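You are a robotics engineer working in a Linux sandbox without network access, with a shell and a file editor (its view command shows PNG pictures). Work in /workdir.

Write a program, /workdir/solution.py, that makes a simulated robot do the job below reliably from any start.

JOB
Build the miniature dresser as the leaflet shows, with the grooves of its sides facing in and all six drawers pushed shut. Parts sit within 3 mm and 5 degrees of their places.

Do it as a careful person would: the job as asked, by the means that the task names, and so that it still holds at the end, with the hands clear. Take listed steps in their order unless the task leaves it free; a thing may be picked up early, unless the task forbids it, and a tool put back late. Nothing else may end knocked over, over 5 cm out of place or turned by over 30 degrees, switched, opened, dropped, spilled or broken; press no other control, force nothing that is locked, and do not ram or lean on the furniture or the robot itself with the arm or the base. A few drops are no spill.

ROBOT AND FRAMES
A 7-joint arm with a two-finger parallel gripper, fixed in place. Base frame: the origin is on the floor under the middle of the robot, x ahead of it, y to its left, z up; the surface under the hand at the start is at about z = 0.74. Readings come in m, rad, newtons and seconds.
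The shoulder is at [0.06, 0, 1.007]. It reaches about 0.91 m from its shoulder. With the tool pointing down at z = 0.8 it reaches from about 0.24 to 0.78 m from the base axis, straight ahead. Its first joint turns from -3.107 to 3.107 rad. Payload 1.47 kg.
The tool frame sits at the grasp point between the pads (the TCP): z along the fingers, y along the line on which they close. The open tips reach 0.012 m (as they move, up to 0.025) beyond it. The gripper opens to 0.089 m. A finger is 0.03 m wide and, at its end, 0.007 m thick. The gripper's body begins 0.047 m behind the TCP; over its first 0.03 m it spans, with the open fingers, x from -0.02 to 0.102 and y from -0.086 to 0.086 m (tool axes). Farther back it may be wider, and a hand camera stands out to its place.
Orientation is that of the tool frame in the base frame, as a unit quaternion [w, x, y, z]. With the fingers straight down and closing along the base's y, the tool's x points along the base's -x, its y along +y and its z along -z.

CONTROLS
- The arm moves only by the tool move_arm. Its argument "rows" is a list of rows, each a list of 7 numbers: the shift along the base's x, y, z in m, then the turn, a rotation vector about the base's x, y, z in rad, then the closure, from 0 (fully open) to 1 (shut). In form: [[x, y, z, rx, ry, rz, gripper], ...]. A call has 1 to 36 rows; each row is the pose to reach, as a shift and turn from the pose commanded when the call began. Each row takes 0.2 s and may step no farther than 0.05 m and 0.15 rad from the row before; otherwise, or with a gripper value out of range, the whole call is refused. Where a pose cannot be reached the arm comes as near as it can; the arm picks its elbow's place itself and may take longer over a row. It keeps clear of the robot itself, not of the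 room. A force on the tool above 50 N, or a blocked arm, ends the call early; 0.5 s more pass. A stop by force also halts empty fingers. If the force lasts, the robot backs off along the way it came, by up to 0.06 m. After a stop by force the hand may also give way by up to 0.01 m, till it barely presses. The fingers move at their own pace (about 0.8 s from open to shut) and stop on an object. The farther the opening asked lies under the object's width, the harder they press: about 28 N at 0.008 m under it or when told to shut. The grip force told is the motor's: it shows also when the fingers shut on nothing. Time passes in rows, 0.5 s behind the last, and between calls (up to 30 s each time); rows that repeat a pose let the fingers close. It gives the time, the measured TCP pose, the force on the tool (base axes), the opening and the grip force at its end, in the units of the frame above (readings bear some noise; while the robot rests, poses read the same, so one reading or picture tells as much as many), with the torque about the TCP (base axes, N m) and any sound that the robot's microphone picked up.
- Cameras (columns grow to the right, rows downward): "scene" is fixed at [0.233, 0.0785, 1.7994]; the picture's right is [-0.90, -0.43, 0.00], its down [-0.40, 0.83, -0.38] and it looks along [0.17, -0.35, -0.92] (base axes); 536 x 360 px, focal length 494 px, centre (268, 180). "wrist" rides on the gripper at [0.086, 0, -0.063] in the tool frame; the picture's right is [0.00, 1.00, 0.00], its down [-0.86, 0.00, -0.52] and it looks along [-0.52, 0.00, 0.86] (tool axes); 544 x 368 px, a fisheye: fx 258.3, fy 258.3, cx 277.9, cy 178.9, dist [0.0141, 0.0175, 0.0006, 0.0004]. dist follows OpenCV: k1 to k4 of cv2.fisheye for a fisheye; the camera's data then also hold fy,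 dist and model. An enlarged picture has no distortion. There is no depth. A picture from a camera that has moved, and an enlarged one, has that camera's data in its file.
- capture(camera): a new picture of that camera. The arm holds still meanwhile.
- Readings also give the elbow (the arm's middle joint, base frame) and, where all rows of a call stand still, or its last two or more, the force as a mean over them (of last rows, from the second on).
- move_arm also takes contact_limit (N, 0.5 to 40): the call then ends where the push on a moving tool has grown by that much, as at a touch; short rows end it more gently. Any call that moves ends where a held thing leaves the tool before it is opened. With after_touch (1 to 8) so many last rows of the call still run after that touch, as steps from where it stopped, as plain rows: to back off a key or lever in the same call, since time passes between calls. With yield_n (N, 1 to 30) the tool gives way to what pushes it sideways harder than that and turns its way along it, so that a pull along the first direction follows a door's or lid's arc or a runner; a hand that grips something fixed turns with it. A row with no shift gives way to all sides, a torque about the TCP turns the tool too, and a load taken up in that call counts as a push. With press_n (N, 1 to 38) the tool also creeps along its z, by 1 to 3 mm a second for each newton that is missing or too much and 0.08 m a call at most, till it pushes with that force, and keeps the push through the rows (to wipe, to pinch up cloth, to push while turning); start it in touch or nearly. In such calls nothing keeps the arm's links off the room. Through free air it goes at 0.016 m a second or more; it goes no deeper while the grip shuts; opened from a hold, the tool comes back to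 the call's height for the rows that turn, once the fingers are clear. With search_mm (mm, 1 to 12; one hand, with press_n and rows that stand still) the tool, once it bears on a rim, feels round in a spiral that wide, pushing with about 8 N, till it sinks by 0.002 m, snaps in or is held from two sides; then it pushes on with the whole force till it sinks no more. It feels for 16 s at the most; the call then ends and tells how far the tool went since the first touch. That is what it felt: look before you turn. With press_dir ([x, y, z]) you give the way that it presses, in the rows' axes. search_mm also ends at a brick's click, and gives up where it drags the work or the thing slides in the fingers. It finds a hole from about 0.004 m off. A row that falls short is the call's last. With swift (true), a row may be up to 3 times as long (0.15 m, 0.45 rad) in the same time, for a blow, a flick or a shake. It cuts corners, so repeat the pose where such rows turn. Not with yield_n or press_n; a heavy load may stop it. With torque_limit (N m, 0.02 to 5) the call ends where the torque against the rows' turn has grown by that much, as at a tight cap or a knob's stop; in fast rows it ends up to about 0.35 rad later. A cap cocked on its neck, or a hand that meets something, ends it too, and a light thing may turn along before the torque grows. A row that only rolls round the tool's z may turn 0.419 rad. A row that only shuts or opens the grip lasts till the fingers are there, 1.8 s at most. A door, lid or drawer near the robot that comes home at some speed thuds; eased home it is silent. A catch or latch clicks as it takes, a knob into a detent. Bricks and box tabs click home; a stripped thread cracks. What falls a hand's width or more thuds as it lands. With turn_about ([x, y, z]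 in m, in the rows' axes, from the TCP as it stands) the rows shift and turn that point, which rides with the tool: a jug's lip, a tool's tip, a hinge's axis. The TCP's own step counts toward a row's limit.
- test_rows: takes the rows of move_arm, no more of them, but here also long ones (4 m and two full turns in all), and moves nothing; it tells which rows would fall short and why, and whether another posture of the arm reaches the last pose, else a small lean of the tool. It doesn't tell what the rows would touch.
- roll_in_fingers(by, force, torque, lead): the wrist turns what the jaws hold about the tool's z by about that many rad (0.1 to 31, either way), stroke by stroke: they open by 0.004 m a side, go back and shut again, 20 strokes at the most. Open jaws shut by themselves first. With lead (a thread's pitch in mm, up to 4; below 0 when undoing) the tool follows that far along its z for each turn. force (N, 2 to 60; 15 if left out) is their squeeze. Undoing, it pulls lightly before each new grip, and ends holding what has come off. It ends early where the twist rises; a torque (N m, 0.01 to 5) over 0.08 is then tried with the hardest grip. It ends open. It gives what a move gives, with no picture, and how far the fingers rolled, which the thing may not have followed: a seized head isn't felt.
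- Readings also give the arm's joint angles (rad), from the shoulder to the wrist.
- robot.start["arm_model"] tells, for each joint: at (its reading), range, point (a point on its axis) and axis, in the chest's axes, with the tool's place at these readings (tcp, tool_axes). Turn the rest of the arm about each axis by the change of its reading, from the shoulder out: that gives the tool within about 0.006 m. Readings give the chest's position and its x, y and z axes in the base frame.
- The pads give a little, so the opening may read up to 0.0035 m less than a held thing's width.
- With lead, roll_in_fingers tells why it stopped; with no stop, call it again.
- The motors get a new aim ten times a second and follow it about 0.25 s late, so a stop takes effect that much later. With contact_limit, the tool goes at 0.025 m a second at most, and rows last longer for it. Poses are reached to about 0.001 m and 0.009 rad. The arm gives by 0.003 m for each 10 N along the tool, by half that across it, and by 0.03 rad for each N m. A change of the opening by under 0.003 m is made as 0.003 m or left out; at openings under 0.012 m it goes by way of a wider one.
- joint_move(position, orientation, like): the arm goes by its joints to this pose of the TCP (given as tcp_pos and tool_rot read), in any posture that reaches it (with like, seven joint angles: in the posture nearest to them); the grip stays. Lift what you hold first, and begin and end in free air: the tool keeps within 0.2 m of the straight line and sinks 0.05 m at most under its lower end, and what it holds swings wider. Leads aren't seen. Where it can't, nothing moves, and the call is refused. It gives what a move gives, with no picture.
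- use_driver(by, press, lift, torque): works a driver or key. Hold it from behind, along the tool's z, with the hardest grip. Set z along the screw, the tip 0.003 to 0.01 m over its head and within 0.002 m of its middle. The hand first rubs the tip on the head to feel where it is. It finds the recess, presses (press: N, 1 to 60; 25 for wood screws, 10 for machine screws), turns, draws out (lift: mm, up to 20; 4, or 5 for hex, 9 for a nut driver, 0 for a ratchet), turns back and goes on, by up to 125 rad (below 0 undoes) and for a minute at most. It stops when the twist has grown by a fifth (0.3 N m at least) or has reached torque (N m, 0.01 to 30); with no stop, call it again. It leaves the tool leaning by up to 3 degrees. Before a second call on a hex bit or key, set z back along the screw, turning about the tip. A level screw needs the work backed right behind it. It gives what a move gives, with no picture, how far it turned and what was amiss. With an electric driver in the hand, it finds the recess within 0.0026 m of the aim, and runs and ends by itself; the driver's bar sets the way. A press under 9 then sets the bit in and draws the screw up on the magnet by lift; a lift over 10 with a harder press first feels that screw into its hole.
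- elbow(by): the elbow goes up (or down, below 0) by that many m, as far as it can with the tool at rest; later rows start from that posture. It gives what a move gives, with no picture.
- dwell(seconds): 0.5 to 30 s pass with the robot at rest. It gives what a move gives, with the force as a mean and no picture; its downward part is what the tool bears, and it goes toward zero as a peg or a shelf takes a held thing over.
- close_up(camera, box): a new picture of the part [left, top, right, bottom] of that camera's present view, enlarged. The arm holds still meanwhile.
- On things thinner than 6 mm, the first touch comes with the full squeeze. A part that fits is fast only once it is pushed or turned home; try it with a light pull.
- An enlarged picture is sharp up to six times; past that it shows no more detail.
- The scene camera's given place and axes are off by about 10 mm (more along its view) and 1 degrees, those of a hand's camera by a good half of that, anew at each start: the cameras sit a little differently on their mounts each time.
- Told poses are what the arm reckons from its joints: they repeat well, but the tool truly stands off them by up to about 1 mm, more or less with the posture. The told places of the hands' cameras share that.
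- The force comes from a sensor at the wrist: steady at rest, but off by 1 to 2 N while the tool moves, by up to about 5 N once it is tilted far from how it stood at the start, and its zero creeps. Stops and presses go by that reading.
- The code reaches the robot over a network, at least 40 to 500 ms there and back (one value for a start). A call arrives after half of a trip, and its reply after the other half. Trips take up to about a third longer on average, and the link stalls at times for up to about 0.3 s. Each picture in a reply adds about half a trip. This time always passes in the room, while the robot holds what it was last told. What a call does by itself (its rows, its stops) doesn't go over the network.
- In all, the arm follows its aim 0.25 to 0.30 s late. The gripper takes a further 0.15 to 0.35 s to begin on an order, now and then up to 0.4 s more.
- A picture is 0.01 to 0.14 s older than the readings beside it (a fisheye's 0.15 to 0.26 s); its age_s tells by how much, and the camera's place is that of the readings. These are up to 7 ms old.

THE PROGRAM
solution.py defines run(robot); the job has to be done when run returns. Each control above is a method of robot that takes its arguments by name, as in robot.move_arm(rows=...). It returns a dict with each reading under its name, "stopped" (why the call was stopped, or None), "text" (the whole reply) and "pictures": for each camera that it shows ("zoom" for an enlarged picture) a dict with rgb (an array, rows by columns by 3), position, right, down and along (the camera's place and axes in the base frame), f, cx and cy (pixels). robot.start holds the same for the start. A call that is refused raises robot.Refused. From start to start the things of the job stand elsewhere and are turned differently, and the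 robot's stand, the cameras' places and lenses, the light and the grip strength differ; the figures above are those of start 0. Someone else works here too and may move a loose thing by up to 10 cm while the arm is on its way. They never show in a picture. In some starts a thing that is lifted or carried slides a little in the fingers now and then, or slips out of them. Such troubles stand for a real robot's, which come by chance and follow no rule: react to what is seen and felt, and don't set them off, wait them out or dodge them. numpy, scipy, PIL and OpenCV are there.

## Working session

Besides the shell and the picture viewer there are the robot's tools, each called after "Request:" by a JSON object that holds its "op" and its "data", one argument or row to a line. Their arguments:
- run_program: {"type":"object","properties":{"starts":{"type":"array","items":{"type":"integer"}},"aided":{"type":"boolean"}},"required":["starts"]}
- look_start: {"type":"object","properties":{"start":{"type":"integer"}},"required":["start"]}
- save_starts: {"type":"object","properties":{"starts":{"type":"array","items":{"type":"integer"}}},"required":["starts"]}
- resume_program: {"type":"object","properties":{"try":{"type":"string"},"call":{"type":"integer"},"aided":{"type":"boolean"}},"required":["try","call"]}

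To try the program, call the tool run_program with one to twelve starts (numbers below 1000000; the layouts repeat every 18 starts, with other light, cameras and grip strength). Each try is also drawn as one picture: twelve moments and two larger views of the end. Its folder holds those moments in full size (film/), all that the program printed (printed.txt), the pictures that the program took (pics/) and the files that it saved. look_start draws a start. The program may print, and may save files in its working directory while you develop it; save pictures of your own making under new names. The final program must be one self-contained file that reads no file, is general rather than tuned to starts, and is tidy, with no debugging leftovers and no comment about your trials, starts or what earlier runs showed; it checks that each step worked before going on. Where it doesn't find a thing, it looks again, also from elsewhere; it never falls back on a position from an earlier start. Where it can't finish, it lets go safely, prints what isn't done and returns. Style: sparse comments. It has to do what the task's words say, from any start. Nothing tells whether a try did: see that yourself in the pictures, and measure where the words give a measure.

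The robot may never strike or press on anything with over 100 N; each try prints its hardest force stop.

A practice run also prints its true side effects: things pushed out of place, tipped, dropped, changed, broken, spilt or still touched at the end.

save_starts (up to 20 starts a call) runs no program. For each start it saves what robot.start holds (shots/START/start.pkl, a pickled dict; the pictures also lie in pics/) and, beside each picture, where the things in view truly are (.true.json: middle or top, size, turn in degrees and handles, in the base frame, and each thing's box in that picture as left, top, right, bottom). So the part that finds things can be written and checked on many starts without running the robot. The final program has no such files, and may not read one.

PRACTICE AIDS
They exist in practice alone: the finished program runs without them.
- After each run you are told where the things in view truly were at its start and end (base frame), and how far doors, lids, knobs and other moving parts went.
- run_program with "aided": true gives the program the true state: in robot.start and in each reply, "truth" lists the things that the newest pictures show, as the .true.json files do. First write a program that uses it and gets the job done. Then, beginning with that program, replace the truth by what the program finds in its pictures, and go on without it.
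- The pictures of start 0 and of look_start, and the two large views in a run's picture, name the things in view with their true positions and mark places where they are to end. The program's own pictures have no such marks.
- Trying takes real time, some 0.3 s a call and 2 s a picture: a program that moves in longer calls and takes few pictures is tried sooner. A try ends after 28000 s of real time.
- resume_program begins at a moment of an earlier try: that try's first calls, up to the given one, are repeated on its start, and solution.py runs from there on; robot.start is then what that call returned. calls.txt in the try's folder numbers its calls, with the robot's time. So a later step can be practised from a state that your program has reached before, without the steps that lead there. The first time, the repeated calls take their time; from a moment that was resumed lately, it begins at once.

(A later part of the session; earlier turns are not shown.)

```bash
cd /workdir && cat src/70_job.py
```

```text
# ---------------------------------------------------------------- the job

class Builder(Planner):
    """Takes the parts and fits them. `place` is the dresser's pose as the last picture had it, which cancels the
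    errors of the arm and the camera."""

    def __init__(self, robot):
        super().__init__(robot)
        self.pick, self.lost, self.place, self.done = None, None, self.site, set()

    # ------------------------------------------------------------ taking and setting down

    def refit(self, part, view, guess):
        part.pose = guess
        if part.kind.thin and abs(guess[2, 2]) > 0.8:
            return self.study(part, view, frame(guess[:3, :3], part.centre), (1.5, 3, 0.6, 4, 0.3, 3))
        return widen(lambda sigma: self.measure(part, [view], sigma),
                     (3, 3, 1.5, 2, 2, 3), (0.62, 0.08, (5, 5, 5, 9, 9, 5)))

    def sight(self, part):
        """Measures a loose part from close by. False if it lies otherwise than was thought."""
        view, was, kind = self.arm.look_at(part.corners, 11), part.pose, part.kind
        fit = self.refit(part, view, was)
        if fit.balance < 0.45:
            # Its edges may be matched in one direction only, with the part some way off along them.
            ways = [(x, 0) for x in (-8, -4, 4, 8)] if kind.thin else [(-14, 0), (14, 0), (0, -14), (0, 14)]
            other = max((self.refit(part, view, was @ shift(*way)) for way in ways), key=lambda f: f.balance)
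            fit = other if other.balance > max(0.45, fit.balance + 0.1) else fit
        part.pose = fit.pose
        if kind.name in ("side", "drawer") and fit.support > 0.35 and not self.identify(part, [view], 8):
            return False
        part.pose = fit.pose
        if fit.support < (0.45 if self.likeness(part, [view]) > 0.25 else 0.65):
            part.pose = was
            raise Trouble(f"the {kind.name} isn't where it was")
        return np.abs(part.corners - apply(was, kind.bulk.corners)).max() < 6 * MM

    def approach(self, pick):
        """Brings the open hand before a part and aims it by sight. False if the pick has to be planned anew."""
        self.pick, pick.part.pose = pick, pick.pose
        self.travel(pick.tool @ shift(z=-STANDOFF), pick.joints)
        self.arm.grip(pick.grasp.width + 2 * pick.room)
        if not self.sight(pick.part):
            return False
        part = pick.part
        if part.kind.name in RACKED and abs(part.pose[2, 2]) > 0.99 and part.corners[:, 2].min() < self.board + 3 * MM:
            self.stands.append(Part(part.kind, part.pose))
        pick.aim(part.pose)
        return True

    def take(self, pick):
        if ready := self.approach(pick):
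            self.grab(pick, *pick.legs())
        return ready

    def drag(self, pick):
        """Presses the fingertips on a flat part and slides it along."""
        arm, planned = self.arm, pick.tool
        if not self.approach(pick):
            return
        missed = arm.move((shift(z=8) @ pick.tool, 6), (shift(z=-13) @ pick.tool, 1), touch=3)
        if not missed:
            sunk = shift(z=(arm.aim - planned)[2, 3] / MM)
            arm.move(*[(arm.aim, 1)] * 4, *((sunk @ pose, 4) for pose in pick.path), press_n=7, press_dir=[0, 0, -1])
            pick.part.pose = pick.goal
        arm.go(arm.pose @ shift(z=-STANDOFF), 8)
        if missed:
            raise Trouble(f"the fingers didn't meet the {pick.part.kind.name}")

    def skim(self, width):
        """Feels for the board beside a flat part, then rises so that the fingers will shut just over the board."""
        arm, tool = self.arm, self.arm.aim
        wide, shut = (apply(tool, Hand.at(opening).corners)[:, 2].min() / MM for opening in (arm.opening, width))
        if not arm.move((shift(z=self.board / MM - wide - 3) @ tool, 1), touch=3):
            tool = shift(z=min(1.0, (arm.pose - tool)[2, 3] / MM + wide - shut + 0.8)) @ tool
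        arm.go(tool, 3)

    def grab(self, pick, *legs):
        """Goes in along these legs, grips and lifts."""
        arm, start = self.arm, self.arm.aim
        if arm.move(*legs, touch=6):
            if np.abs(pick.part.corners[:, 2] - self.board - 4 * MM).max() < 7.5 * MM:
                self.skim(pick.grasp.width)
            arm.grip(max(0.0, pick.grasp.width - 9))
            if self.gripping():
                self.held = pick.part
                self.hold = pick.hold = inv(arm.pose) @ legs[-1][0] @ inv(pick.grasp.pose)
                arm.go(shift(z=25) @ arm.aim, 5)
                self.check_hold(10)
                return
            arm.grip(pick.grasp.width + 2 * pick.room)
        arm.go(start, 8)
        raise Trouble(f"the fingers didn't get hold of the {pick.part.kind.name}")

    def scoop(self, slot, pick):
        """Lays a flat rail over the top's front edge, then tilts it up with one finger and takes it by its faces."""
        part, lift = pick.part, shift(z=-6.5)
        self.set_down(self.site @ LEDGE)
        pick = self.pick = self.choose([Pick(part, self.site @ SCOOPED, grasp, 6, 0) for grasp in SLANTED],
                                       lambda p: self.way_in(slot, part, p.grasp, 0))
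        if not pick:
            raise Trouble("it can't be reached from below")
        self.arm.grip(pick.grasp.width + 2 * pick.room)
        self.travel(lift @ pick.tool @ shift(z=-STANDOFF), pick.joints)
        if not self.locate(self.arm.look_at(part.corners, 40), slot):
            raise Trouble("the dresser isn't where it was")
        pick.aim(self.place @ SCOOPED)
        self.grab(pick, (lift @ pick.tool @ shift(z=-30), 8), (lift @ pick.tool, 3), (pick.tool, 2))

    def gripping(self):
        return abs(self.arm.opening - self.pick.grasp.width) < 2.4

    def in_hand(self, view, sigma):
        """Fits the held part. A pose that would leave nothing of it between the pads counts for nothing."""
        fit = self.study(self.held, view, view.tool @ shift(z=12), sigma)
        x, _, z = apply(inv(view.tool) @ fit.pose, self.held.kind.shape.skin).T / MM
        if not np.any((np.abs(x) < 17) & (z < tip(view.opening) + 1.5)):
            fit.support = fit.evidence = 0.0
        return fit

    def lowered(self, hold, way):
        """A hold after a slide of this many mm down between the pads."""
        return shift(*(-way * self.arm.pose[2, :3] * [1, 0, 1])) @ hold

    def slid(self, view, hold):
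        """The best fit for a held part that has slid from this hold."""
        part, fits = self.held, []
        for way in (7, 14, 21, 28):
            part.pose = view.tool @ self.lowered(hold, way)
            part.pose = self.in_hand(view, (4, 1, 3, 1, 0.5 if part.kind.thin else 3, 1)).pose
            fits.append(self.in_hand(view, (1, 1, 1, 1, 0.5, 1)))
        return max(fits, key=lambda f: f.evidence)

    def measure_hold(self, margin, hanging=True):
        """Measures how the held part sits in the fingers. Gives the picture if that shows it."""
        part, kind, pick = self.held, self.held.kind, self.pick
        view = self.arm.look_at(apply(self.arm.pose @ self.hold, kind.shape.corners), margin)
        # An edge-on view tells little, so each such fit starts from the hold as it was taken, lest errors add up.
        hold = pick.hold if kind.thin else self.hold
        part.pose = view.tool @ hold
        doubts = [(1, 1, 2, 1, 0.8, 1), (0.7, 0.08, (3, 1, 4, 1, 2, 1))] if kind.thin else [
            (0.8, 0.4, 0.7, 0.4, 0.6, 0.6), (0.85, 0.03, (2, 0.4, 2, 0.6, 3, 1)), (0.58, 0.08, (7, 0.5, 7, 1, 10, 1.5))]
        fit = widen(lambda sigma: self.in_hand(view, sigma), *doubts)
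        if hanging and fit.support < 0.6:
            other = self.slid(view, hold)
            if other.support > fit.support + (0.04 if kind.thin else 0.1) and other.evidence > fit.evidence + 2:
                fit, pick.hold = other, inv(view.tool) @ other.pose
                pick.slid |= gap(hold, pick.hold)[0] > 6
        if fit.support > 0.35:
            self.hold = inv(view.tool) @ fit.pose
        part.pose = view.tool @ self.hold
        return view if fit.support > 0.35 else None

    def check_hold(self, margin, hanging=True):
        """Makes sure of the held part. A thin one that has slid can't be measured well enough, and is taken anew."""
        view, kind = self.measure_hold(margin, hanging), self.held.kind
        if not view or not self.gripping():
            raise Trouble(f"the {kind.name} isn't seen in the fingers")
        if kind.thin and self.pick.slid:
            raise Trouble(f"the {kind.name} has slid in the fingers")
        return view

    def let_go(self, way=None):
        """Opens the fingers and draws back, along the tool or by this shift."""
        arm, part, self.held = self.arm, self.held, None
        part.pose = arm.pose @ self.hold
        arm.grip(self.pick.grasp.width + 8)
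        arm.go(arm.aim @ shift(z=-STANDOFF) if way is None else way @ arm.aim, 8)

    def set_down(self, pose, seed=None, doubt=0, nudges=(0,)):
        """Lowers the held part to this pose, or by `doubt` mm more, until it touches. Where it touches early, as on
        the top of a rack, it is tried farther across by each of the nudges (mm)."""
        arm, tool = self.arm, pose @ inv(self.hold)
        if np.any(np.greater(gap(arm.pose, tool), (27, 5))):
            way = self.strain([shift(z=25) @ tool, tool])
            if not way and seed is None:
                raise Trouble("the place is out of reach")
            self.travel(shift(z=25) @ tool, way.joints if way else seed)
            self.measure_hold(10)
            tool = pose @ inv(self.hold)
        heights, shape = np.minimum((16, 5), (arm.pose - tool)[2, 3] / MM), self.held.kind.shape
        for nudge in nudges:
            aside = shift(*(nudge * pose[:3, np.argmin(shape.size)])) @ tool
            if nudge:
                arm.go(shift(z=4) @ arm.aim, 2)
            arm.move(*((shift(z=z) @ aside, 4) for z in heights), (shift(z=-1.5 - doubt) @ aside, 1), touch=4)
            if (arm.pose - tool)[2, 3] < 7 * MM:
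                break
        self.let_go()

    def put_back(self):
        """Returns the held part to its rack, or to where it lay. One that isn't seen may hang lower than it did."""
        pick = self.pick
        if not self.measure_hold(10) and not pick.slid:
            self.hold = self.lowered(pick.hold, 25)
        if pick.rack:
            self.set_down(*pick.rack, doubt=30, nudges=(0, 2, -2, 4, -4))
        else:
            self.set_down(pick.pose, pick.joints, doubt=30)

    def make_room(self, slot):
        """Moves a part to a free place, to take it better or to get it out of the way."""
        wanted = [p for p in self.loose if p.kind is slot.kind]
        blockers = self.blockers(slot, slot.kind.grasps[0])

        def rank(part):
            return 0.05 * part.moves - (part in blockers) + min(norm(part.centre - p.centre) for p in wanted)

        movable = [p for p in self.loose if p in wanted + blockers or p.kind.name == "drawer"]
        for part in sorted((p for p in movable if wanted and p.kind.name != "back" and rank(p) < 0.16), key=rank):
            if found := self.plan_move(slot, part):
                if self.take(found[0]):
                    part.moves += 1
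                    self.set_down(found[1])
                return
            if found := part in wanted and self.plan_drag(part):
                part.moves += 1
                self.drag(found)
                return
        raise Impasse(f"no {slot.kind.name} can be brought to its place")

    # ------------------------------------------------------------ fitting

    def locate(self, view, slot):
        """Takes the dresser's pose from a view. False if the view doesn't show it."""
        fit = self.match(view, slot)
        shown = fit.support > (0.36 if gap(fit.pose, self.place)[0] < 2 else 0.47)
        if shown:
            self.place = fit.pose
            self.follow(fit.pose)
        return shown

    def tool_for(self, pose):
        return self.place @ pose @ inv(self.hold)

    def outward(self, slot, distance):
        return shift(*(self.site[:3, :3] @ slot.out * distance))

    def standing(self, slot):
        """How far each corner of the held part stands out from its seat (mm)."""
        corners, pose = slot.kind.shape.corners, inv(self.place) @ self.arm.pose @ self.hold
        return (apply(pose, corners) - apply(slot.seat, corners)) @ slot.out / MM

    def gauge(self, slot, hanging):
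        """Measures the held part and the dresser in one picture. False if it doesn't show the dresser."""
        return self.locate(self.check_hold(20, hanging=hanging), slot)

    def line_up(self, slot):
        for first in (True, False, False, False):
            if not self.gauge(slot, hanging=first) and first:
                raise Trouble("the dresser isn't where it was")
            goal = self.tool_for(slot.ready)
            length, angle = gap(self.arm.pose, goal)
            self.arm.move((goal, 3), touch=6)
            early = self.standing(slot).min() - slot.stroke
            if self.arm.stopped and not slot.slides and early > 6:
                self.hold = self.pick.hold = self.lowered(self.hold, early)
                self.pick.slid = True
            elif length < 2.5 and angle < 1.2:
                return

    def feed(self, slot, nudge, *legs):
        self.arm.move(*((self.tool_for(nudge @ pose), pace) for pose, pace in legs), touch=5)
        self.gauge(slot, hanging=False)
        return self.standing(slot)

    def back_out(self, slot, clear):
        """Draws the held part straight out, till it is this far (mm) from engaging."""
        self.arm.go(self.outward(slot, max(0.0, slot.stroke + clear - self.standing(slot).min())) @ self.arm.aim, 2.5)

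    def push_in(self, slot, stop):
        """Lines the held part up and feeds it in, backing out for another try where it catches."""
        entry = [(pose, 1) for pose in slot.entry]
        for nudge in slot.nudges:
            self.line_up(slot)
            if slot.slides:
                out = self.feed(slot, nudge, *entry)
                if out.mean() < slot.stroke - 3.5:
                    out = self.feed(slot, nudge, (slot.at(stop), 2))
            else:
                out = self.feed(slot, nudge, *entry, (slot.at(2), 2.5), (slot.at(-1.5), 1))
            if out.max() < (stop + 9 if slot.slides else 3 if slot.kind.thin else slot.stroke - 5):
                return out.mean()
            self.back_out(slot, 4)
        raise Trouble("it doesn't go in")

    def shut(self, slot, out):
        """Pushes a shelf or drawer home with the fingertips, one each side of the knob."""
        arm, opening = self.arm, 22
        # The higher a drawer lies, the farther the back leans away behind it until `snug` has been at it.
        height, overlap, end = (9, 0, -0.028 * slot.seat[2, 3] / MM) if slot.kind.name == "drawer" else (-1, 3, 0.3)
        for lean in (18, 15, 24):
            tips = shift(0, -24, height) @ DOWN @ turn("y", -lean) @ shift(15, 0, overlap - tip(opening))
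            ready, near, flush, home = (self.place @ slot.at(d) @ tips for d in (out + 18, out + 3, min(out, 3), end))
            if way := self.strain([ready, home]):
                arm.grip(opening)
                self.travel(ready, way.joints)
                arm.move((near, 5), (flush, 2.5), (home, 1), touch=9)
                arm.go(shift(z=42) @ self.outward(slot, 28) @ arm.aim, 10)
                arm.grip(72)
                return
        raise Trouble("the fingers can't reach it to push it shut")

    def snug(self):
        """Drawers drag their shelves in, which tips the back in its groove. One fingertip draws it upright again."""
        arm, opening, slot = self.arm, 80, SLOTS[3]
        tips = min((shift(0, 25.2, 66) @ turn("x", -11) @ shift(y=-opening / 2) @ turn("z", side) @ DOWN
                    @ shift(z=-tip(opening)) for side in (90, 270)), key=lambda t: gap(arm.aim, self.site @ t)[1])
        behind = shift(y=7) @ tips
        if way := self.strain([self.site @ behind @ shift(z=-STANDOFF), self.site @ tips]):
            arm.grip(opening)
            self.travel(self.site @ behind @ shift(z=-STANDOFF), way.joints)
            if self.locate(arm.look_at(self.base.corners, 50), slot):
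                if arm.move((self.place @ behind, 5), touch=4):
                    arm.move((self.place @ tips, 1), touch=4)
                    arm.go(self.place @ behind, 3)
                arm.go(arm.aim @ shift(z=-STANDOFF), 8)

    def spot(self, part, view):
        """The pose of a fitted part in the dresser's frame, if the view shows it in or before its place."""
        slot, kind, was = part.slot, part.kind, part.pose
        if slot.slides:
            guesses = [(0, kind.front, (0.4, 4, 0.25, 0.3, 0.3, 0.5))]
            guesses += [(out, kind.bulk, (0.6, 5, 0.8, 2, 0.5, 1.5)) for out in (12, 24, 36)]
        else:
            guesses = [(0, kind.bulk, (1, 1.5, 1.5, 1.5, 1, 1)), (slot.stroke / 2, kind.bulk, (3, 3, 5, 3, 3, 2))]
        for out, shape, sigma in guesses:
            part.pose = self.place @ slot.at(out)
            fit = self.measure(part, [view], sigma, shape)
            part.pose = was
            if fit.support > (0.6 if out else 0.48) and (slot.slides or fit.balance > 0.33):
                return inv(self.place) @ fit.pose
        return None

    def examine(self, part):
        """How far a fitted part stands out of its place (mm), and whether it sits well. Doubt gets a second look."""
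        slot, middle, verdicts = part.slot, part.kind.shape.middle, []
        looks = [(), (0, 20, -20), (-35, 35, -60, 60)]
        for sides in looks[1:] if part.kind.thin else looks:
            if sides and not self.visit(self.vantage(part.centre, 230, side, 12) for side in sides):
                continue
            view = self.arm.look_at(apply(self.site @ slot.seat, part.kind.bulk.corners), 22)
            seen = self.spot(part, view) if self.locate(view, slot) else None
            if seen is not None:
                offset, angle = (apply(seen, middle) - apply(slot.seat, middle)) / MM, gap(seen, slot.seat)[1]
                out = offset @ slot.out
                sits = -3.2 < out < 2.3 and norm(offset - out * slot.out) < 2.5 and angle < 4
                part.pose = self.site @ (slot.seat if sits and angle < 0.8 else seen)
                verdicts.append((out, sits))
                if sits or slot.slides or len(verdicts) > 1:
                    break
        if not verdicts:
            self.lost = part
            raise Trouble("it isn't seen in its place")
        return verdicts[-1]

    def confirm(self, part):
        """Checks a fitted part. One that slides is pushed again if need be; any other is then taken anew."""
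        slot = part.slot
        self.done.discard(slot)
        out, sits = self.examine(part)
        for _ in range(2):
            if slot.slides and out > 1.5:
                self.shut(slot, out)
                out, sits = self.examine(part)
        if not sits:
            part.slot = slot if slot.slides else None
            raise Trouble("it doesn't sit in its place")
        self.done.add(slot)

    def install(self, slot):
        part = self.held
        way = self.way_in(slot, part, Grasp(inv(self.hold), self.pick.grasp.width), -3)
        if not way:
            raise Trouble("it can't be fitted as it is held")
        self.place = self.site
        self.travel(self.tool_for(slot.approach), way.joints)
        try:
            out = self.push_in(slot, way.stop)
        except (Trouble, self.robot.Refused):
            self.back_out(slot, 18)
            raise
        part.slot = slot
        self.let_go(self.outward(slot, 38) if slot.slides else None)
        if slot.slides:
            self.shut(slot, out)
        part.pose = self.site @ slot.seat

    # ------------------------------------------------------------ the steps

    def step(self, slot):
        """Does the next thing that this slot needs."""
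        wanted = [p for p in self.loose if p.kind is slot.kind]
        if fitted := [p for p in self.parts if p.slot is slot]:
            self.confirm(fitted[0])
        elif pick := self.plan(slot, wanted):
            if self.take(pick):
                self.install(slot)
        elif pick := slot.name == "rail" and self.plan_flat(wanted):
            if self.take(pick):
                self.scoop(slot, pick)
                self.install(slot)
        elif pick := self.plan_rack(wanted):
            if self.take(pick):
                self.put_back()
        elif pick := slot.name == "back" and wanted and self.plan_prop(wanted[0]):
            self.drag(pick)
        else:
            self.make_room(slot)

    def rethink(self, slot):
        """Forgets where the parts for this slot lie, and looks for them everywhere."""
        wanted = [p for p in self.loose if p.kind is slot.kind]
        count = len(self.parts) + (not wanted)
        self.suspects += [p.centre for p in wanted]
        self.parts = [p for p in self.parts if p not in wanted]
        self.review(count)
        self.find_dresser(slot)

    def recover(self, slot):
        """Puts back what is still held, and looks again where things may have changed."""
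        pick, centre = self.pick, self.arm.pose[:3, 3]
        if self.held and self.gripping():
            self.failed.append(pick.tool)
            self.put_back()
            centre = pick.part.centre
        elif pick and not self.held:
            self.failed.append(pick.tool)
        lost, self.held, self.lost, self.pick = self.held or self.lost, None, None, None
        count = len(self.parts) + (not any(p.kind is slot.kind and p.slot in (None, slot) for p in self.parts))
        if lost:
            self.parts.remove(lost)
        self.review(count, centre)
        self.find_dresser(slot)
        # What was lost at its place, and lies nowhere else, may be in there after all.
        seat = self.site @ slot.seat
        if lost and lost.kind is slot.kind and self.lacking(slot.kind) and gap(lost.pose, seat)[0] < 80:
            lost.slot, lost.pose = slot, seat
            self.parts.append(lost)

    def fill(self, slot):
        self.pick, self.failed, self.setbacks, remedy = None, [], 0, None
        for _ in range(24):
            try:
                if remedy:
                    remedy(slot)
                remedy = None
                self.step(slot)
            except (Trouble, self.robot.Refused) as trouble:
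                print(f"{slot.name}: {trouble}")
                self.setbacks += 1
                remedy = self.rethink if isinstance(trouble, Impasse) else self.recover
            if slot in self.done or self.setbacks > 6:
                break
        if slot not in self.done:
            raise Trouble(f"the {slot.name} couldn't be fitted")

    def prepare(self):
        for last in (False, False, True):
            try:
                self.find_base()
                self.calibrate()
                break
            except Trouble:
                if last:
                    raise
        self.review(len(SLOTS))
        self.note_racks()

    def assemble(self):
        """Fills the slots in the leaflet's order, then checks the drawers once more from the front."""
        for slot in SLOTS:
            if slot not in self.done:
                self.fill(slot)
        with contextlib.suppress(Trouble):
            self.snug()
        self.visit(self.vantage(apply(self.site, np.array([0, -27, 45]) * MM), 220, side, 12) for side in (0, 20, -20))
        for slot in SLOTS:
            if slot.kind.name == "drawer":
                self.fill(slot)

    def build(self):
        self.prepare()
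        self.assemble()

    def withdraw(self):
        """Sets down what is still held, and takes the hand well clear."""
        if self.held and self.gripping():
            try:
                self.put_back()
            except Trouble:
                if self.held:
                    self.arm.move((shift(z=-350) @ self.arm.aim, 5), touch=4)
                    self.let_go()
        self.held = None
        self.overlook(self.base.centre, 380)


def run(robot):
    builder = Builder(robot)
    for task in (builder.build, builder.withdraw):
        try:
            task()
        except (Trouble, robot.Refused) as trouble:
            print(f"Stopped: {trouble}.")
    undone = [slot.name for slot in SLOTS if slot not in builder.done]
    print(f"Not done: {', '.join(undone)}." if undone else "The dresser is built and its drawers are shut.")
```

```bash
cd /workdir && cat src/65_plan.py
```

```text
# ---------------------------------------------------------------- choosing how to take and bring a part

class Pick:
    """A way to take a part: its pose (of those that look alike), the grasp, and the room at each finger."""

    def __init__(self, part, pose, grasp, room, cost):
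        self.part, self.grasp, self.room, self.cost = part, grasp, room, cost
        self.joints, self.hold, self.slid, self.rack = None, inv(grasp.pose), False, None
        self.aim(pose)

    def aim(self, pose):
        self.pose, self.tool = pose, pose @ self.grasp.pose

    def legs(self):
        """The tool's way in, up to where it grips."""
        return [(self.tool @ shift(z=-45), 10), (self.tool, 5)]

    def stations(self):
        return [self.tool @ shift(z=-STANDOFF), self.tool, shift(z=25) @ self.tool]


class Hook(Pick):
    """A pick of a fallen back: the lower finger goes under its rim at a slope, and raises it about its far edge."""

    def __init__(self, part, pose, rim, hand, slope, board):
        (self.rim, self.across), self.hand, self.slope, self.board = rim, hand, slope, board
        self.full = 22 - 11 * abs(hand[0, 2])
        super().__init__(part, pose, Grasp(self.rim @ shift(z=self.full) @ hand @ shift(z=-tip(4)), 4), 13, 0)

    def aim(self, pose):
        """The finger goes as far under the rim as the board allows."""
        self.pose, self.bite = pose, 0.0
        spare = (apply(self.phase(0)[1], Hand.at(4 + 2 * self.room).corners)[:, 2].min() - self.board) / MM
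        self.bite = min(self.full - 9, (spare - 1) / np.sin(self.slope * DEG))
        self.inward = (pose @ self.rim)[:3, 2] * [1, 1, 0]
        self.tool = shift(*(-5 * self.inward)) @ self.phase(0)[1]

    def phase(self, share):
        """The back's and the tool's poses at this share of the way up."""
        hinge, opening = self.rim @ shift(0, -2, self.across), 4 + 2 * self.room
        start = np.arcsin(-(self.pose @ hinge)[2, 2]) / DEG
        angle, drop = share * max(0.0, 65 - start), apply(self.pose, BACK.corners)[:, 2].min() - self.board
        pose = frame(pos=(0, 0, -share * max(0.0, drop))) @ self.pose @ hinge @ turn("x", angle)
        return pose @ inv(hinge), (pose @ shift(z=-self.across) @ turn("x", max(7.0, self.slope - start - angle))
                                   @ shift(0, opening / 2, self.bite + share * (self.full - self.bite)) @ self.hand
                                   @ shift(z=-tip(opening)))

    def legs(self):
        arc = [(shift(*(3 * (1 - s) * self.inward)) @ self.phase(s)[1], 3 if s else 2) for s in np.linspace(0, 1, 9)]
        return [(self.tool @ shift(z=-25), 8), (self.tool, 2)] + arc

    def stations(self):
        return [self.tool @ shift(z=-STANDOFF), self.tool, self.phase(0.5)[1], self.phase(1)[1]]


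Way = collections.namedtuple("Way", "joints cost stop")


def tight(clearance):
    return max(0.0, 5 - clearance) ** 2 / 8


def awkward(q):
    return abs(q[2]) + 2 * max(0, 0.9 - q[3]) + 2 * max(0, q[3] - 2.7) + 2 * max(0, abs(q[6]) - 2.7)


def shortest(passes, ends, pitch=10, limit=260):
    """The shortest path over a grid (mm) from its middle to an end, by cells that can be passed; empty if none."""
    queue, seen = [(0.0, [(0, 0)])], {(0, 0)}
    while queue:
        length, path = heapq.heappop(queue)
        if length > pitch and ends(path[-1]):
            return path[1:]
        for step in itertools.product((0, -pitch, pitch), repeat=2):
            cell = (path[-1][0] + step[0], path[-1][1] + step[1])
            if cell not in seen and length < limit:
                seen.add(cell)
                if passes(cell):
                    heapq.heappush(queue, (length + norm(step), path + [cell]))
    return []


class Planner(Scout):
    def strain(self, poses):
        """A posture that carries the tool through these poses, with its cost; None if there is none."""
        best = None
        for first in self.arm.chain.postures(poses[0]):
            path = [first] + [self.arm.chain.solve(pose, first) for pose in poses[1:]]
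            if all(q is not None and apart(q, first) < 1.2 for q in path):
                cost = 0.15 * apart(first, self.arm.joints) + max(map(awkward, path))
                if best is None or cost < best.cost:
                    best = Way(first, cost, 0)
        return best

    def way_in(self, slot, part, grasp, need):
        """How to fit a part that is held like this; None if it can't be done."""
        cloud, first = self.cloud(part), self.site @ slot.approach @ grasp.pose
        shut, wide = Hand.at(grasp.width), Hand.at(grasp.width + 8)
        if self.hidden(part, (first @ CAMERA)[:3, 3], self.site @ slot.approach) > 0.3:
            return None
        for stop in slot.stops:
            last = self.site @ slot.at(stop) @ grasp.pose
            coming = [between(first, last, s) for s in (0, 0.5, 1)]
            leaving = coming if slot.slides else [last @ shift(z=-back) for back in (0, 15, 35)]
            clear = min(self.clearance(hand, pose, cloud) for hand, poses in ((shut, coming), (wide, leaving))
                        for pose in poses)
            way = self.strain([first, last, shift(z=25) @ first]) if clear > need else None
            if way:
                return Way(way.joints, way.cost + tight(clear) + 0.1 * (stop - slot.stops[0]), stop)
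        return None

    def way_down(self, part, pose, grasp):
        """How to set down a part that is held like this; None if it can't be done."""
        cloud, tool = self.cloud(part), pose @ grasp.pose
        clear = min(self.clearance(Hand.at(grasp.width + more), tool @ shift(z=-back), cloud)
                    for more, back in ((0, 0), (8, 0), (8, 25)))
        return self.strain([shift(z=25) @ tool, tool, tool @ shift(z=-STANDOFF)]) if clear > 0.8 else None

    def raised(self, part, pose, grasp):
        """The grasp, moved up until the fingers clear what the part lies on; None if too little is left to hold."""
        rise = 1.7 - self.clearance(Hand.at(grasp.width), pose @ grasp.pose, np.zeros((0, 3)))
        if rise <= 0:
            return grasp
        moved = inv(pose) @ shift(z=rise) @ pose @ grasp.pose
        x, y, z = apply(inv(moved), part.kind.shape.points).T / MM
        held = (np.abs(x) < 14) & (y > grasp.width / 2 - 1.5) & (np.abs(z - tip(grasp.width) + 10) < 9)
        return Grasp(moved, grasp.width, grasp.cost + rise / 10) if held.sum() >= 5 else None

    def picks(self, part, grasps):
        """The ways to take this part with a clear hand, whether in reach or not."""
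        cloud, others = self.cloud(), self.cloud(part)
        for same, grasp in itertools.product(part.kind.same, grasps):
            pose = part.pose @ same
            grasp = (pose @ grasp.pose)[2, 2] < -0.6 and self.raised(part, pose, grasp)
            if not grasp:
                continue
            tool = pose @ grasp.pose
            clear, room = max((min(self.clearance(Hand.at(grasp.width + 2 * room), tool @ shift(z=-back), cloud)
                                   for back in (0, 25)), room) for room in (9, 7, 5, 3.5))
            clear = min(clear, self.clearance(Hand.at(grasp.width), tool, others))
            if clear > 1.5 and self.clearance(Hand.at(grasp.width + 4), tool, cloud) > 1:
                pick = Pick(part, pose, grasp, room, grasp.cost + tight(clear))
                pick.cost += self.risk(pick)
                yield pick

    def risk(self, pick):
        """What speaks against a pick: a hidden part, a rack where the fingers go, and failures of its like."""
        eye = (pick.tool @ shift(z=-STANDOFF) @ CAMERA)[:3, 3]
        rack = Hand.at(pick.grasp.width + 2 * pick.room).distance(apply(inv(pick.tool), self.racks))
        near = [angle for length, angle in (gap(pick.tool, other) for other in self.failed) if length < 8]
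        if rack < -1.5 or sum(angle < 4 for angle in near) > 1:
            return np.inf
        return 2 * (self.hidden(pick.part, eye) + (rack < 0.5)) + sum(2 if angle < 4 else 1 for angle in near)

    def choose(self, picks, onward):
        """The cheapest pick in reach for which there is a way onward."""
        best = None
        for pick in sorted(picks, key=lambda p: p.cost):
            if pick.cost >= (best.cost if best else np.inf):
                break
            way = self.strain(pick.stations())
            then = way and onward(pick)
            if then:
                pick.joints, pick.cost = way.joints, pick.cost + way.cost + then.cost
                best = pick if best is None or pick.cost < best.cost else best
        return best

    def blockers(self, slot, grasp=None):
        """The loose parts that lie where a part would come in, or the hand that holds it so."""
        bodies = [(slot.kind.bulk, pose) for pose in (slot.approach, slot.at(slot.stroke))]
        if grasp and slot.slides:
            bodies += [(Hand.at(grasp.width + 8), pose @ grasp.pose) for pose in (slot.approach, slot.at(slot.stops[0]))]
        return [p for p in self.loose if any(
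            body.distance(apply(inv(self.site @ pose) @ p.pose, p.kind.bulk.skin)) < 5 for body, pose in bodies)]

    def plan(self, slot, parts):
        blockers = self.blockers(slot)
        picks = [pick for part in parts if all(b is part for b in blockers)
                 for pick in self.picks(part, slot.kind.grasps)]
        need = 0.5 - 0.8 * min(self.setbacks, 3)
        return self.choose(picks, lambda pick: self.way_in(slot, pick.part, pick.grasp, need))

    def plan_flat(self, rails):
        return self.choose([pick for rail in rails for pick in self.picks(rail, FLAT)],
                           lambda pick: self.way_down(pick.part, self.site @ LEDGE, pick.grasp))

    def hooks(self, back):
        """The ways to raise a fallen back with a clear hand."""
        cloud, hand = self.cloud(back), Hand.at(30)
        low, high = np.vstack([cloud, self.racks]), cloud[cloud[:, 2] > self.board + 8 * MM]
        poses = [pose for same in back.kind.same if (pose := back.pose @ same)[2, 1] > 0]
        for pose, rim, skew, side, slope in itertools.product(poses, RIMS, SKEWS, (0, 180), (28, 33, 40, 48)):
            hook = Hook(back, pose, rim, turn("y", skew) @ turn("z", side), slope, self.board)
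            grip = hook.bite + 22 - hook.full
            if grip > 4 and all(self.clearance(hand, tool, low) > 0.3 for tool in (hook.tool, hook.phase(0)[1])):
                way = [hook.phase(share) for share in (0.3, 0.65, 1)] + [(pose, hook.tool @ shift(z=-STANDOFF))]
                if all(self.clearance(hand, tool, cloud) > 4 and BACK.distance(apply(inv(at), high)) > -1.5
                       for at, tool in way):
                    off = abs(apply(inv(rim[0]), BACK.middle)[0]) / (60 * MM)
                    hook.cost = off + abs(skew) / 40 + 12 / (grip * np.cos(slope * DEG)) + self.risk(hook)
                    yield hook

    def way_to_rack(self, pick):
        """How to stand a fallen part in an empty rack; None if it can't be done."""
        part, kind, ways = pick.part, pick.part.kind, []
        cloud, turns = self.cloud(part), kind.same + [kind.turned("z", 180)] * (len(kind.same) == 1)
        for stand, turned, along in itertools.product(self.stands, turns, (0, 20, -20) if kind.thin else (0,)):
            pose = stand.pose @ shift(x=along) @ turned
            tool = pose @ pick.grasp.pose
            if (stand.kind is kind and tool[2, 2] < -0.6 and kind.bulk.distance(apply(inv(pose), cloud)) > 2
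                    and Hand.at(pick.grasp.width + 8).distance(apply(inv(tool), self.racks)) > 3
                    and (way := self.way_down(part, pose, pick.grasp))):
                ways.append((Way(way.joints, way.cost + abs(along) / 40, 0), pose))
        if not ways:
            return None
        way, pose = min(ways, key=lambda w: w[0].cost)
        pick.rack = pose, way.joints
        return way

    def plan_rack(self, parts):
        """A pick of a fallen part that lets it be stood in a rack, from where it can be taken well."""
        fallen = [part for part in parts if abs(part.pose[2, 2]) < 0.95 and any(s.kind is part.kind for s in self.stands)]
        picks = [pick for part in fallen for pick in self.picks(part, part.kind.grasps)]
        return (self.choose(picks, self.way_to_rack)
                or self.choose([hook for part in fallen if part.kind.thin for hook in self.hooks(part)], self.way_to_rack))

    def free_places(self, part, taken, may_stay):
        """Spots on the open board, the handiest first."""
        spots = np.array([(x, y) for x in range(-360, 391, 15) for y in range(-185, 61, 15) if abs(x) > 135 or y < -165])
        points = apply(self.home, np.c_[spots, np.zeros(len(spots))] * MM)
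        room = taken.query(points[:, :2])[0] / MM
        reach, way = norm(points[:, :2] - self.arm.chain.shoulder[:2], axis=1), norm(points - part.centre, axis=1)
        found = []
        for k in np.argsort(8 * np.abs(reach - 0.48) + (45 + part.kind.bulk.radius / MM - room).clip(0) / 20 + way):
            if room[k] > 52 and (may_stay or way[k] > 0.07) and all(norm(spots[k] - other) > 50 for other in found):
                found.append(spots[k])
        return found[:6]

    @staticmethod
    def stages(part):
        """The ways to set a part down that a turn of the hand allows and that leave it no worse, the best first."""
        ups = np.array([(part.pose @ same)[2, :3] for same in part.kind.same])
        stages = [(rot, grasps) for rot, grasps in STAGES[part.kind.name]
                  if rot[2, 2] > ups[:, 2].max() - 0.7 and (ups @ rot[2, :3]).max() > -0.5]
        return sorted(stages, key=lambda stage: -2 * stage[0][2, 2] - (ups @ stage[0][2, :3]).max())

    @staticmethod
    def from_above(part):
        """Upright grasps across a part, however it lies."""
        shape, found = part.kind.bulk, []
        for k, along, side in itertools.product(range(3), (0, -0.22, 0.22), (90, 270)):
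            axis = part.pose[:3, k] * shape.size[k] * MM
            tool = frame(pos=part.centre + along * axis) @ turn("z", np.arctan2(axis[1], axis[0]) / DEG + side) @ DOWN
            x, y, z = apply(inv(tool) @ part.pose, shape.skin).T / MM
            y, z = y[np.abs(x) < 15], z[np.abs(x) < 15]
            depth = min(z.max(), z.min() + 30)
            low, high = y[z <= depth].min(), y[z <= depth].max()
            if abs(part.pose[2, k]) < 0.7 and high - low < 70:
                tool = tool @ shift(0, (low + high) / 2, depth - tip(high - low))
                found.append(Grasp(inv(part.pose) @ tool, high - low, 3 * abs(along)))
        return found

    def plan_stage(self, part, grasps, stages):
        """A pick and a resting pose on the open board, by one of these grasps and stages."""
        taken = cKDTree(np.vstack([self.cloud(part), self.racks])[:, :2])
        for rot, then in stages:
            rest = resting(part.kind.bulk, rot)
            shallow = (self.raised(part, self.home @ shift(y=-150) @ rest, grasp) for grasp in grasps)
            picks = list(self.picks(part, list(filter(None, shallow))))
            for spot in self.free_places(part, taken, bool(then)) if picks else ():
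                goals = [self.home @ shift(*spot) @ turn("z", yaw) @ rest for yaw in range(0, 360, 30)]
                costs = [(self.prospect(part, goal, then) if then else gap(part.pose, goal)[1], goal) for goal in goals
                         if taken.query(apply(goal, part.kind.bulk.skin)[:, :2])[0].min() > 14 * MM]
                for _, goal in sorted((c for c in costs if c[0] < np.inf), key=lambda c: c[0]):
                    if pick := self.choose(map(copy.copy, picks), lambda p: self.way_down(part, goal, p.grasp)):
                        return pick, goal
        return None

    def prospect(self, part, pose, grasps):
        """What it would cost to take the part at this pose."""
        was, part.pose = part.pose, pose
        best = self.choose(self.picks(part, grasps), lambda pick: Way(None, 0, 0))
        part.pose = was
        return best.cost if best else np.inf

    def presses(self, part, face, across, sides=range(0, 360, 30), leans=(0, 20, -20, 40, -40, 55, -55)):
        """The ways to set both fingertips on this face of a part, whose x runs along the part."""
        cloud, hand, (_, wide, long) = self.cloud(part), Hand.at(PRESS), np.sort(part.kind.shape.size)
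        for x, y, side, lean in itertools.product((0, -0.2, 0.2, -0.38, 0.38), across, sides, leans):
            tool = (face @ shift(x * long, y * wide) @ turn("z", side) @ DOWN @ turn("y", -lean)
                    @ shift(-15 * np.sign(lean), 0, -tip(PRESS)))
            if self.clearance(hand, tool, cloud) > 1 and (clear := min(
                    hand.distance(apply(inv(tool @ shift(z=-back)), cloud)) for back in (0, 25, 50))) > 2:
                pick = Pick(part, part.pose, Grasp(inv(part.pose) @ tool, PRESS), 0, 4 * np.hypot(x, y) + abs(lean) / 40)
                pick.cost += tight(clear) + self.risk(pick)
                yield pick

    def plan_drag(self, part):
        """A press on a flat part that is hemmed in, with a way to slide it to where it can be taken."""
        bulk, cloud, size = part.kind.bulk, self.cloud(part), part.kind.shape.size
        along, up = part.pose[:3, np.argmax(size)], part.pose[:3, np.argmin(size)]
        up = up * np.sign(up[2])
        middle = frame(np.c_[along, np.cross(up, along), up], part.centre)
        sink = (part.centre[2] - self.board) / MM - size.min() / 2
        flat = shift(z=-sink) @ level(middle) @ inv(middle) @ part.pose
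        # It can slide off what it lies on, but not on to anything else.
        solid = np.vstack([cloud, self.racks])
        reach = np.repeat([MM, 20 * MM * (sink > 3)], [len(cloud), len(self.racks)])
        ahead = solid[np.min([s.depth(apply(inv(flat), solid)) for s in bulk.solids], axis=0) > reach]

        def motion(cell):
            return shift(*(self.site[:3, :2] @ cell))

        def inset(pose):
            x, y, _ = apply(inv(self.home) @ pose, bulk.middle)
            return -DECK.depth(np.array([x, y, (BOARD - 30) * MM])) / MM

        @functools.cache
        def passes(cell):
            pose = motion(cell) @ flat
            return bulk.distance(apply(inv(pose), ahead)) > 0 and inset(pose) > min(10, inset(flat)) - 1

        @functools.cache
        def ends(cell):
            pose = motion(cell) @ flat
            roomy = inset(pose) > 25 and bulk.distance(apply(inv(pose), solid)) > 5
            return roomy and self.prospect(part, pose, HANDLES[part.kind.name]) < 4

        def onward(pick):
            def clear(cell):
                return self.clearance(Hand.at(PRESS), shift(z=-max(sink, 0)) @ motion(cell) @ pick.tool, cloud) > 1

            path = shortest(lambda cell: passes(cell) and clear(cell), ends)
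            pick.path, pick.goal = [motion(cell) @ pick.tool for cell in path], path and motion(path[-1]) @ flat
            way = path and self.strain([pick.tool] + pick.path[::-4])
            return way and Way(None, way.cost + len(path) / 10, 0)

        across = (0, -0.2, 0.2) if np.median(size) > 40 else (0,)
        return up[2] > 0.85 and self.choose(self.presses(part, middle @ shift(z=size.min() / 2), across), onward)

    def plan_prop(self, back):
        """A drag that helps a back which has fallen towards the leaflet, where no finger gets under it.

        The first brings it beside its rack, to overhang the board. The second presses on the overhang, which raises
        its front, and slides that over the rack.
        """
        rim = max((inv(self.home) @ back.pose @ same @ REAR for same in back.kind.same), key=np.trace)
        lane = box((OVER_RACK - 65, max(rim[0, 3] / MM, BESIDE_RACK) + 65), (10, 140), (TABLE, HEIGHT))
        others = [apply(inv(self.home) @ p.pose, p.kind.bulk.skin) for p in self.loose if p is not back]
        if rim[1, 1] < 0.85 or rim[1, 3] < 70 * MM or any(lane.depth(points).min() < 0 for points in others):
            return None
        edge, cloud = DECK.points[:, 1].max() / MM, self.cloud(back)
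        overhang = min(self.leaflet.points[:, 1].min() / MM + 5 - edge, 25)
        goal = shift(BESIDE_RACK, edge + overhang, BOARD + 4)
        if np.any(np.greater(gap(rim, goal), (6, 4))):
            face = rim @ shift(y=-68)
            stops = [shift(BESIDE_RACK, face[1, 3] / MM), goal @ shift(y=-68)]
            presses = self.presses(back, self.home @ face, (0, 0.2))
        else:
            face = rim @ shift(y=-11)
            stops = [shift(x, edge + overhang - 11) for x in (BESIDE_RACK, OVER_RACK)]
            presses = self.presses(back, self.home @ face, (0,), (180,), (-45, -50, -55))
            goal = shift(OVER_RACK, edge, BOARD) @ turn("x", -12) @ shift(0, overhang, 4)

        def onward(pick):
            motions = [frame(stop[:3, :3], (*stop[:2, 3], face[2, 3])) @ inv(level(face)) for stop in stops]
            pick.path = [self.home @ motion @ inv(self.home) @ pick.tool for motion in motions]
            pick.goal, poses = self.home @ goal @ inv(REAR), [pick.tool] + pick.path
            clear = min(self.clearance(Hand.at(PRESS), between(a, b, share), cloud)
                        for a, b in zip(poses, pick.path) for share in (0.25, 0.5, 0.75, 1))
            return clear > 0 and self.strain(poses)

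        return self.choose(presses, onward)

    def plan_move(self, slot, part):
        """Plans a move after which the part is easier to fit, or is out of the way, or at least can settle."""
        wanted = part.kind is slot.kind
        useful = [g for g in slot.kind.grasps if wanted and (
            self.way_in(slot, part, g, 0.5) or self.way_to_rack(Pick(part, part.pose, g, 0, 0)))]
        stages = [(rot, ([g for g in then if g in useful] or then) if wanted else None) for rot, then in self.stages(part)]
        return (self.plan_stage(part, HANDLES[part.kind.name], stages)
                or self.plan_stage(part, self.from_above(part), [(frame((inv(self.home) @ part.pose)[:3, :3]), None)]))
```

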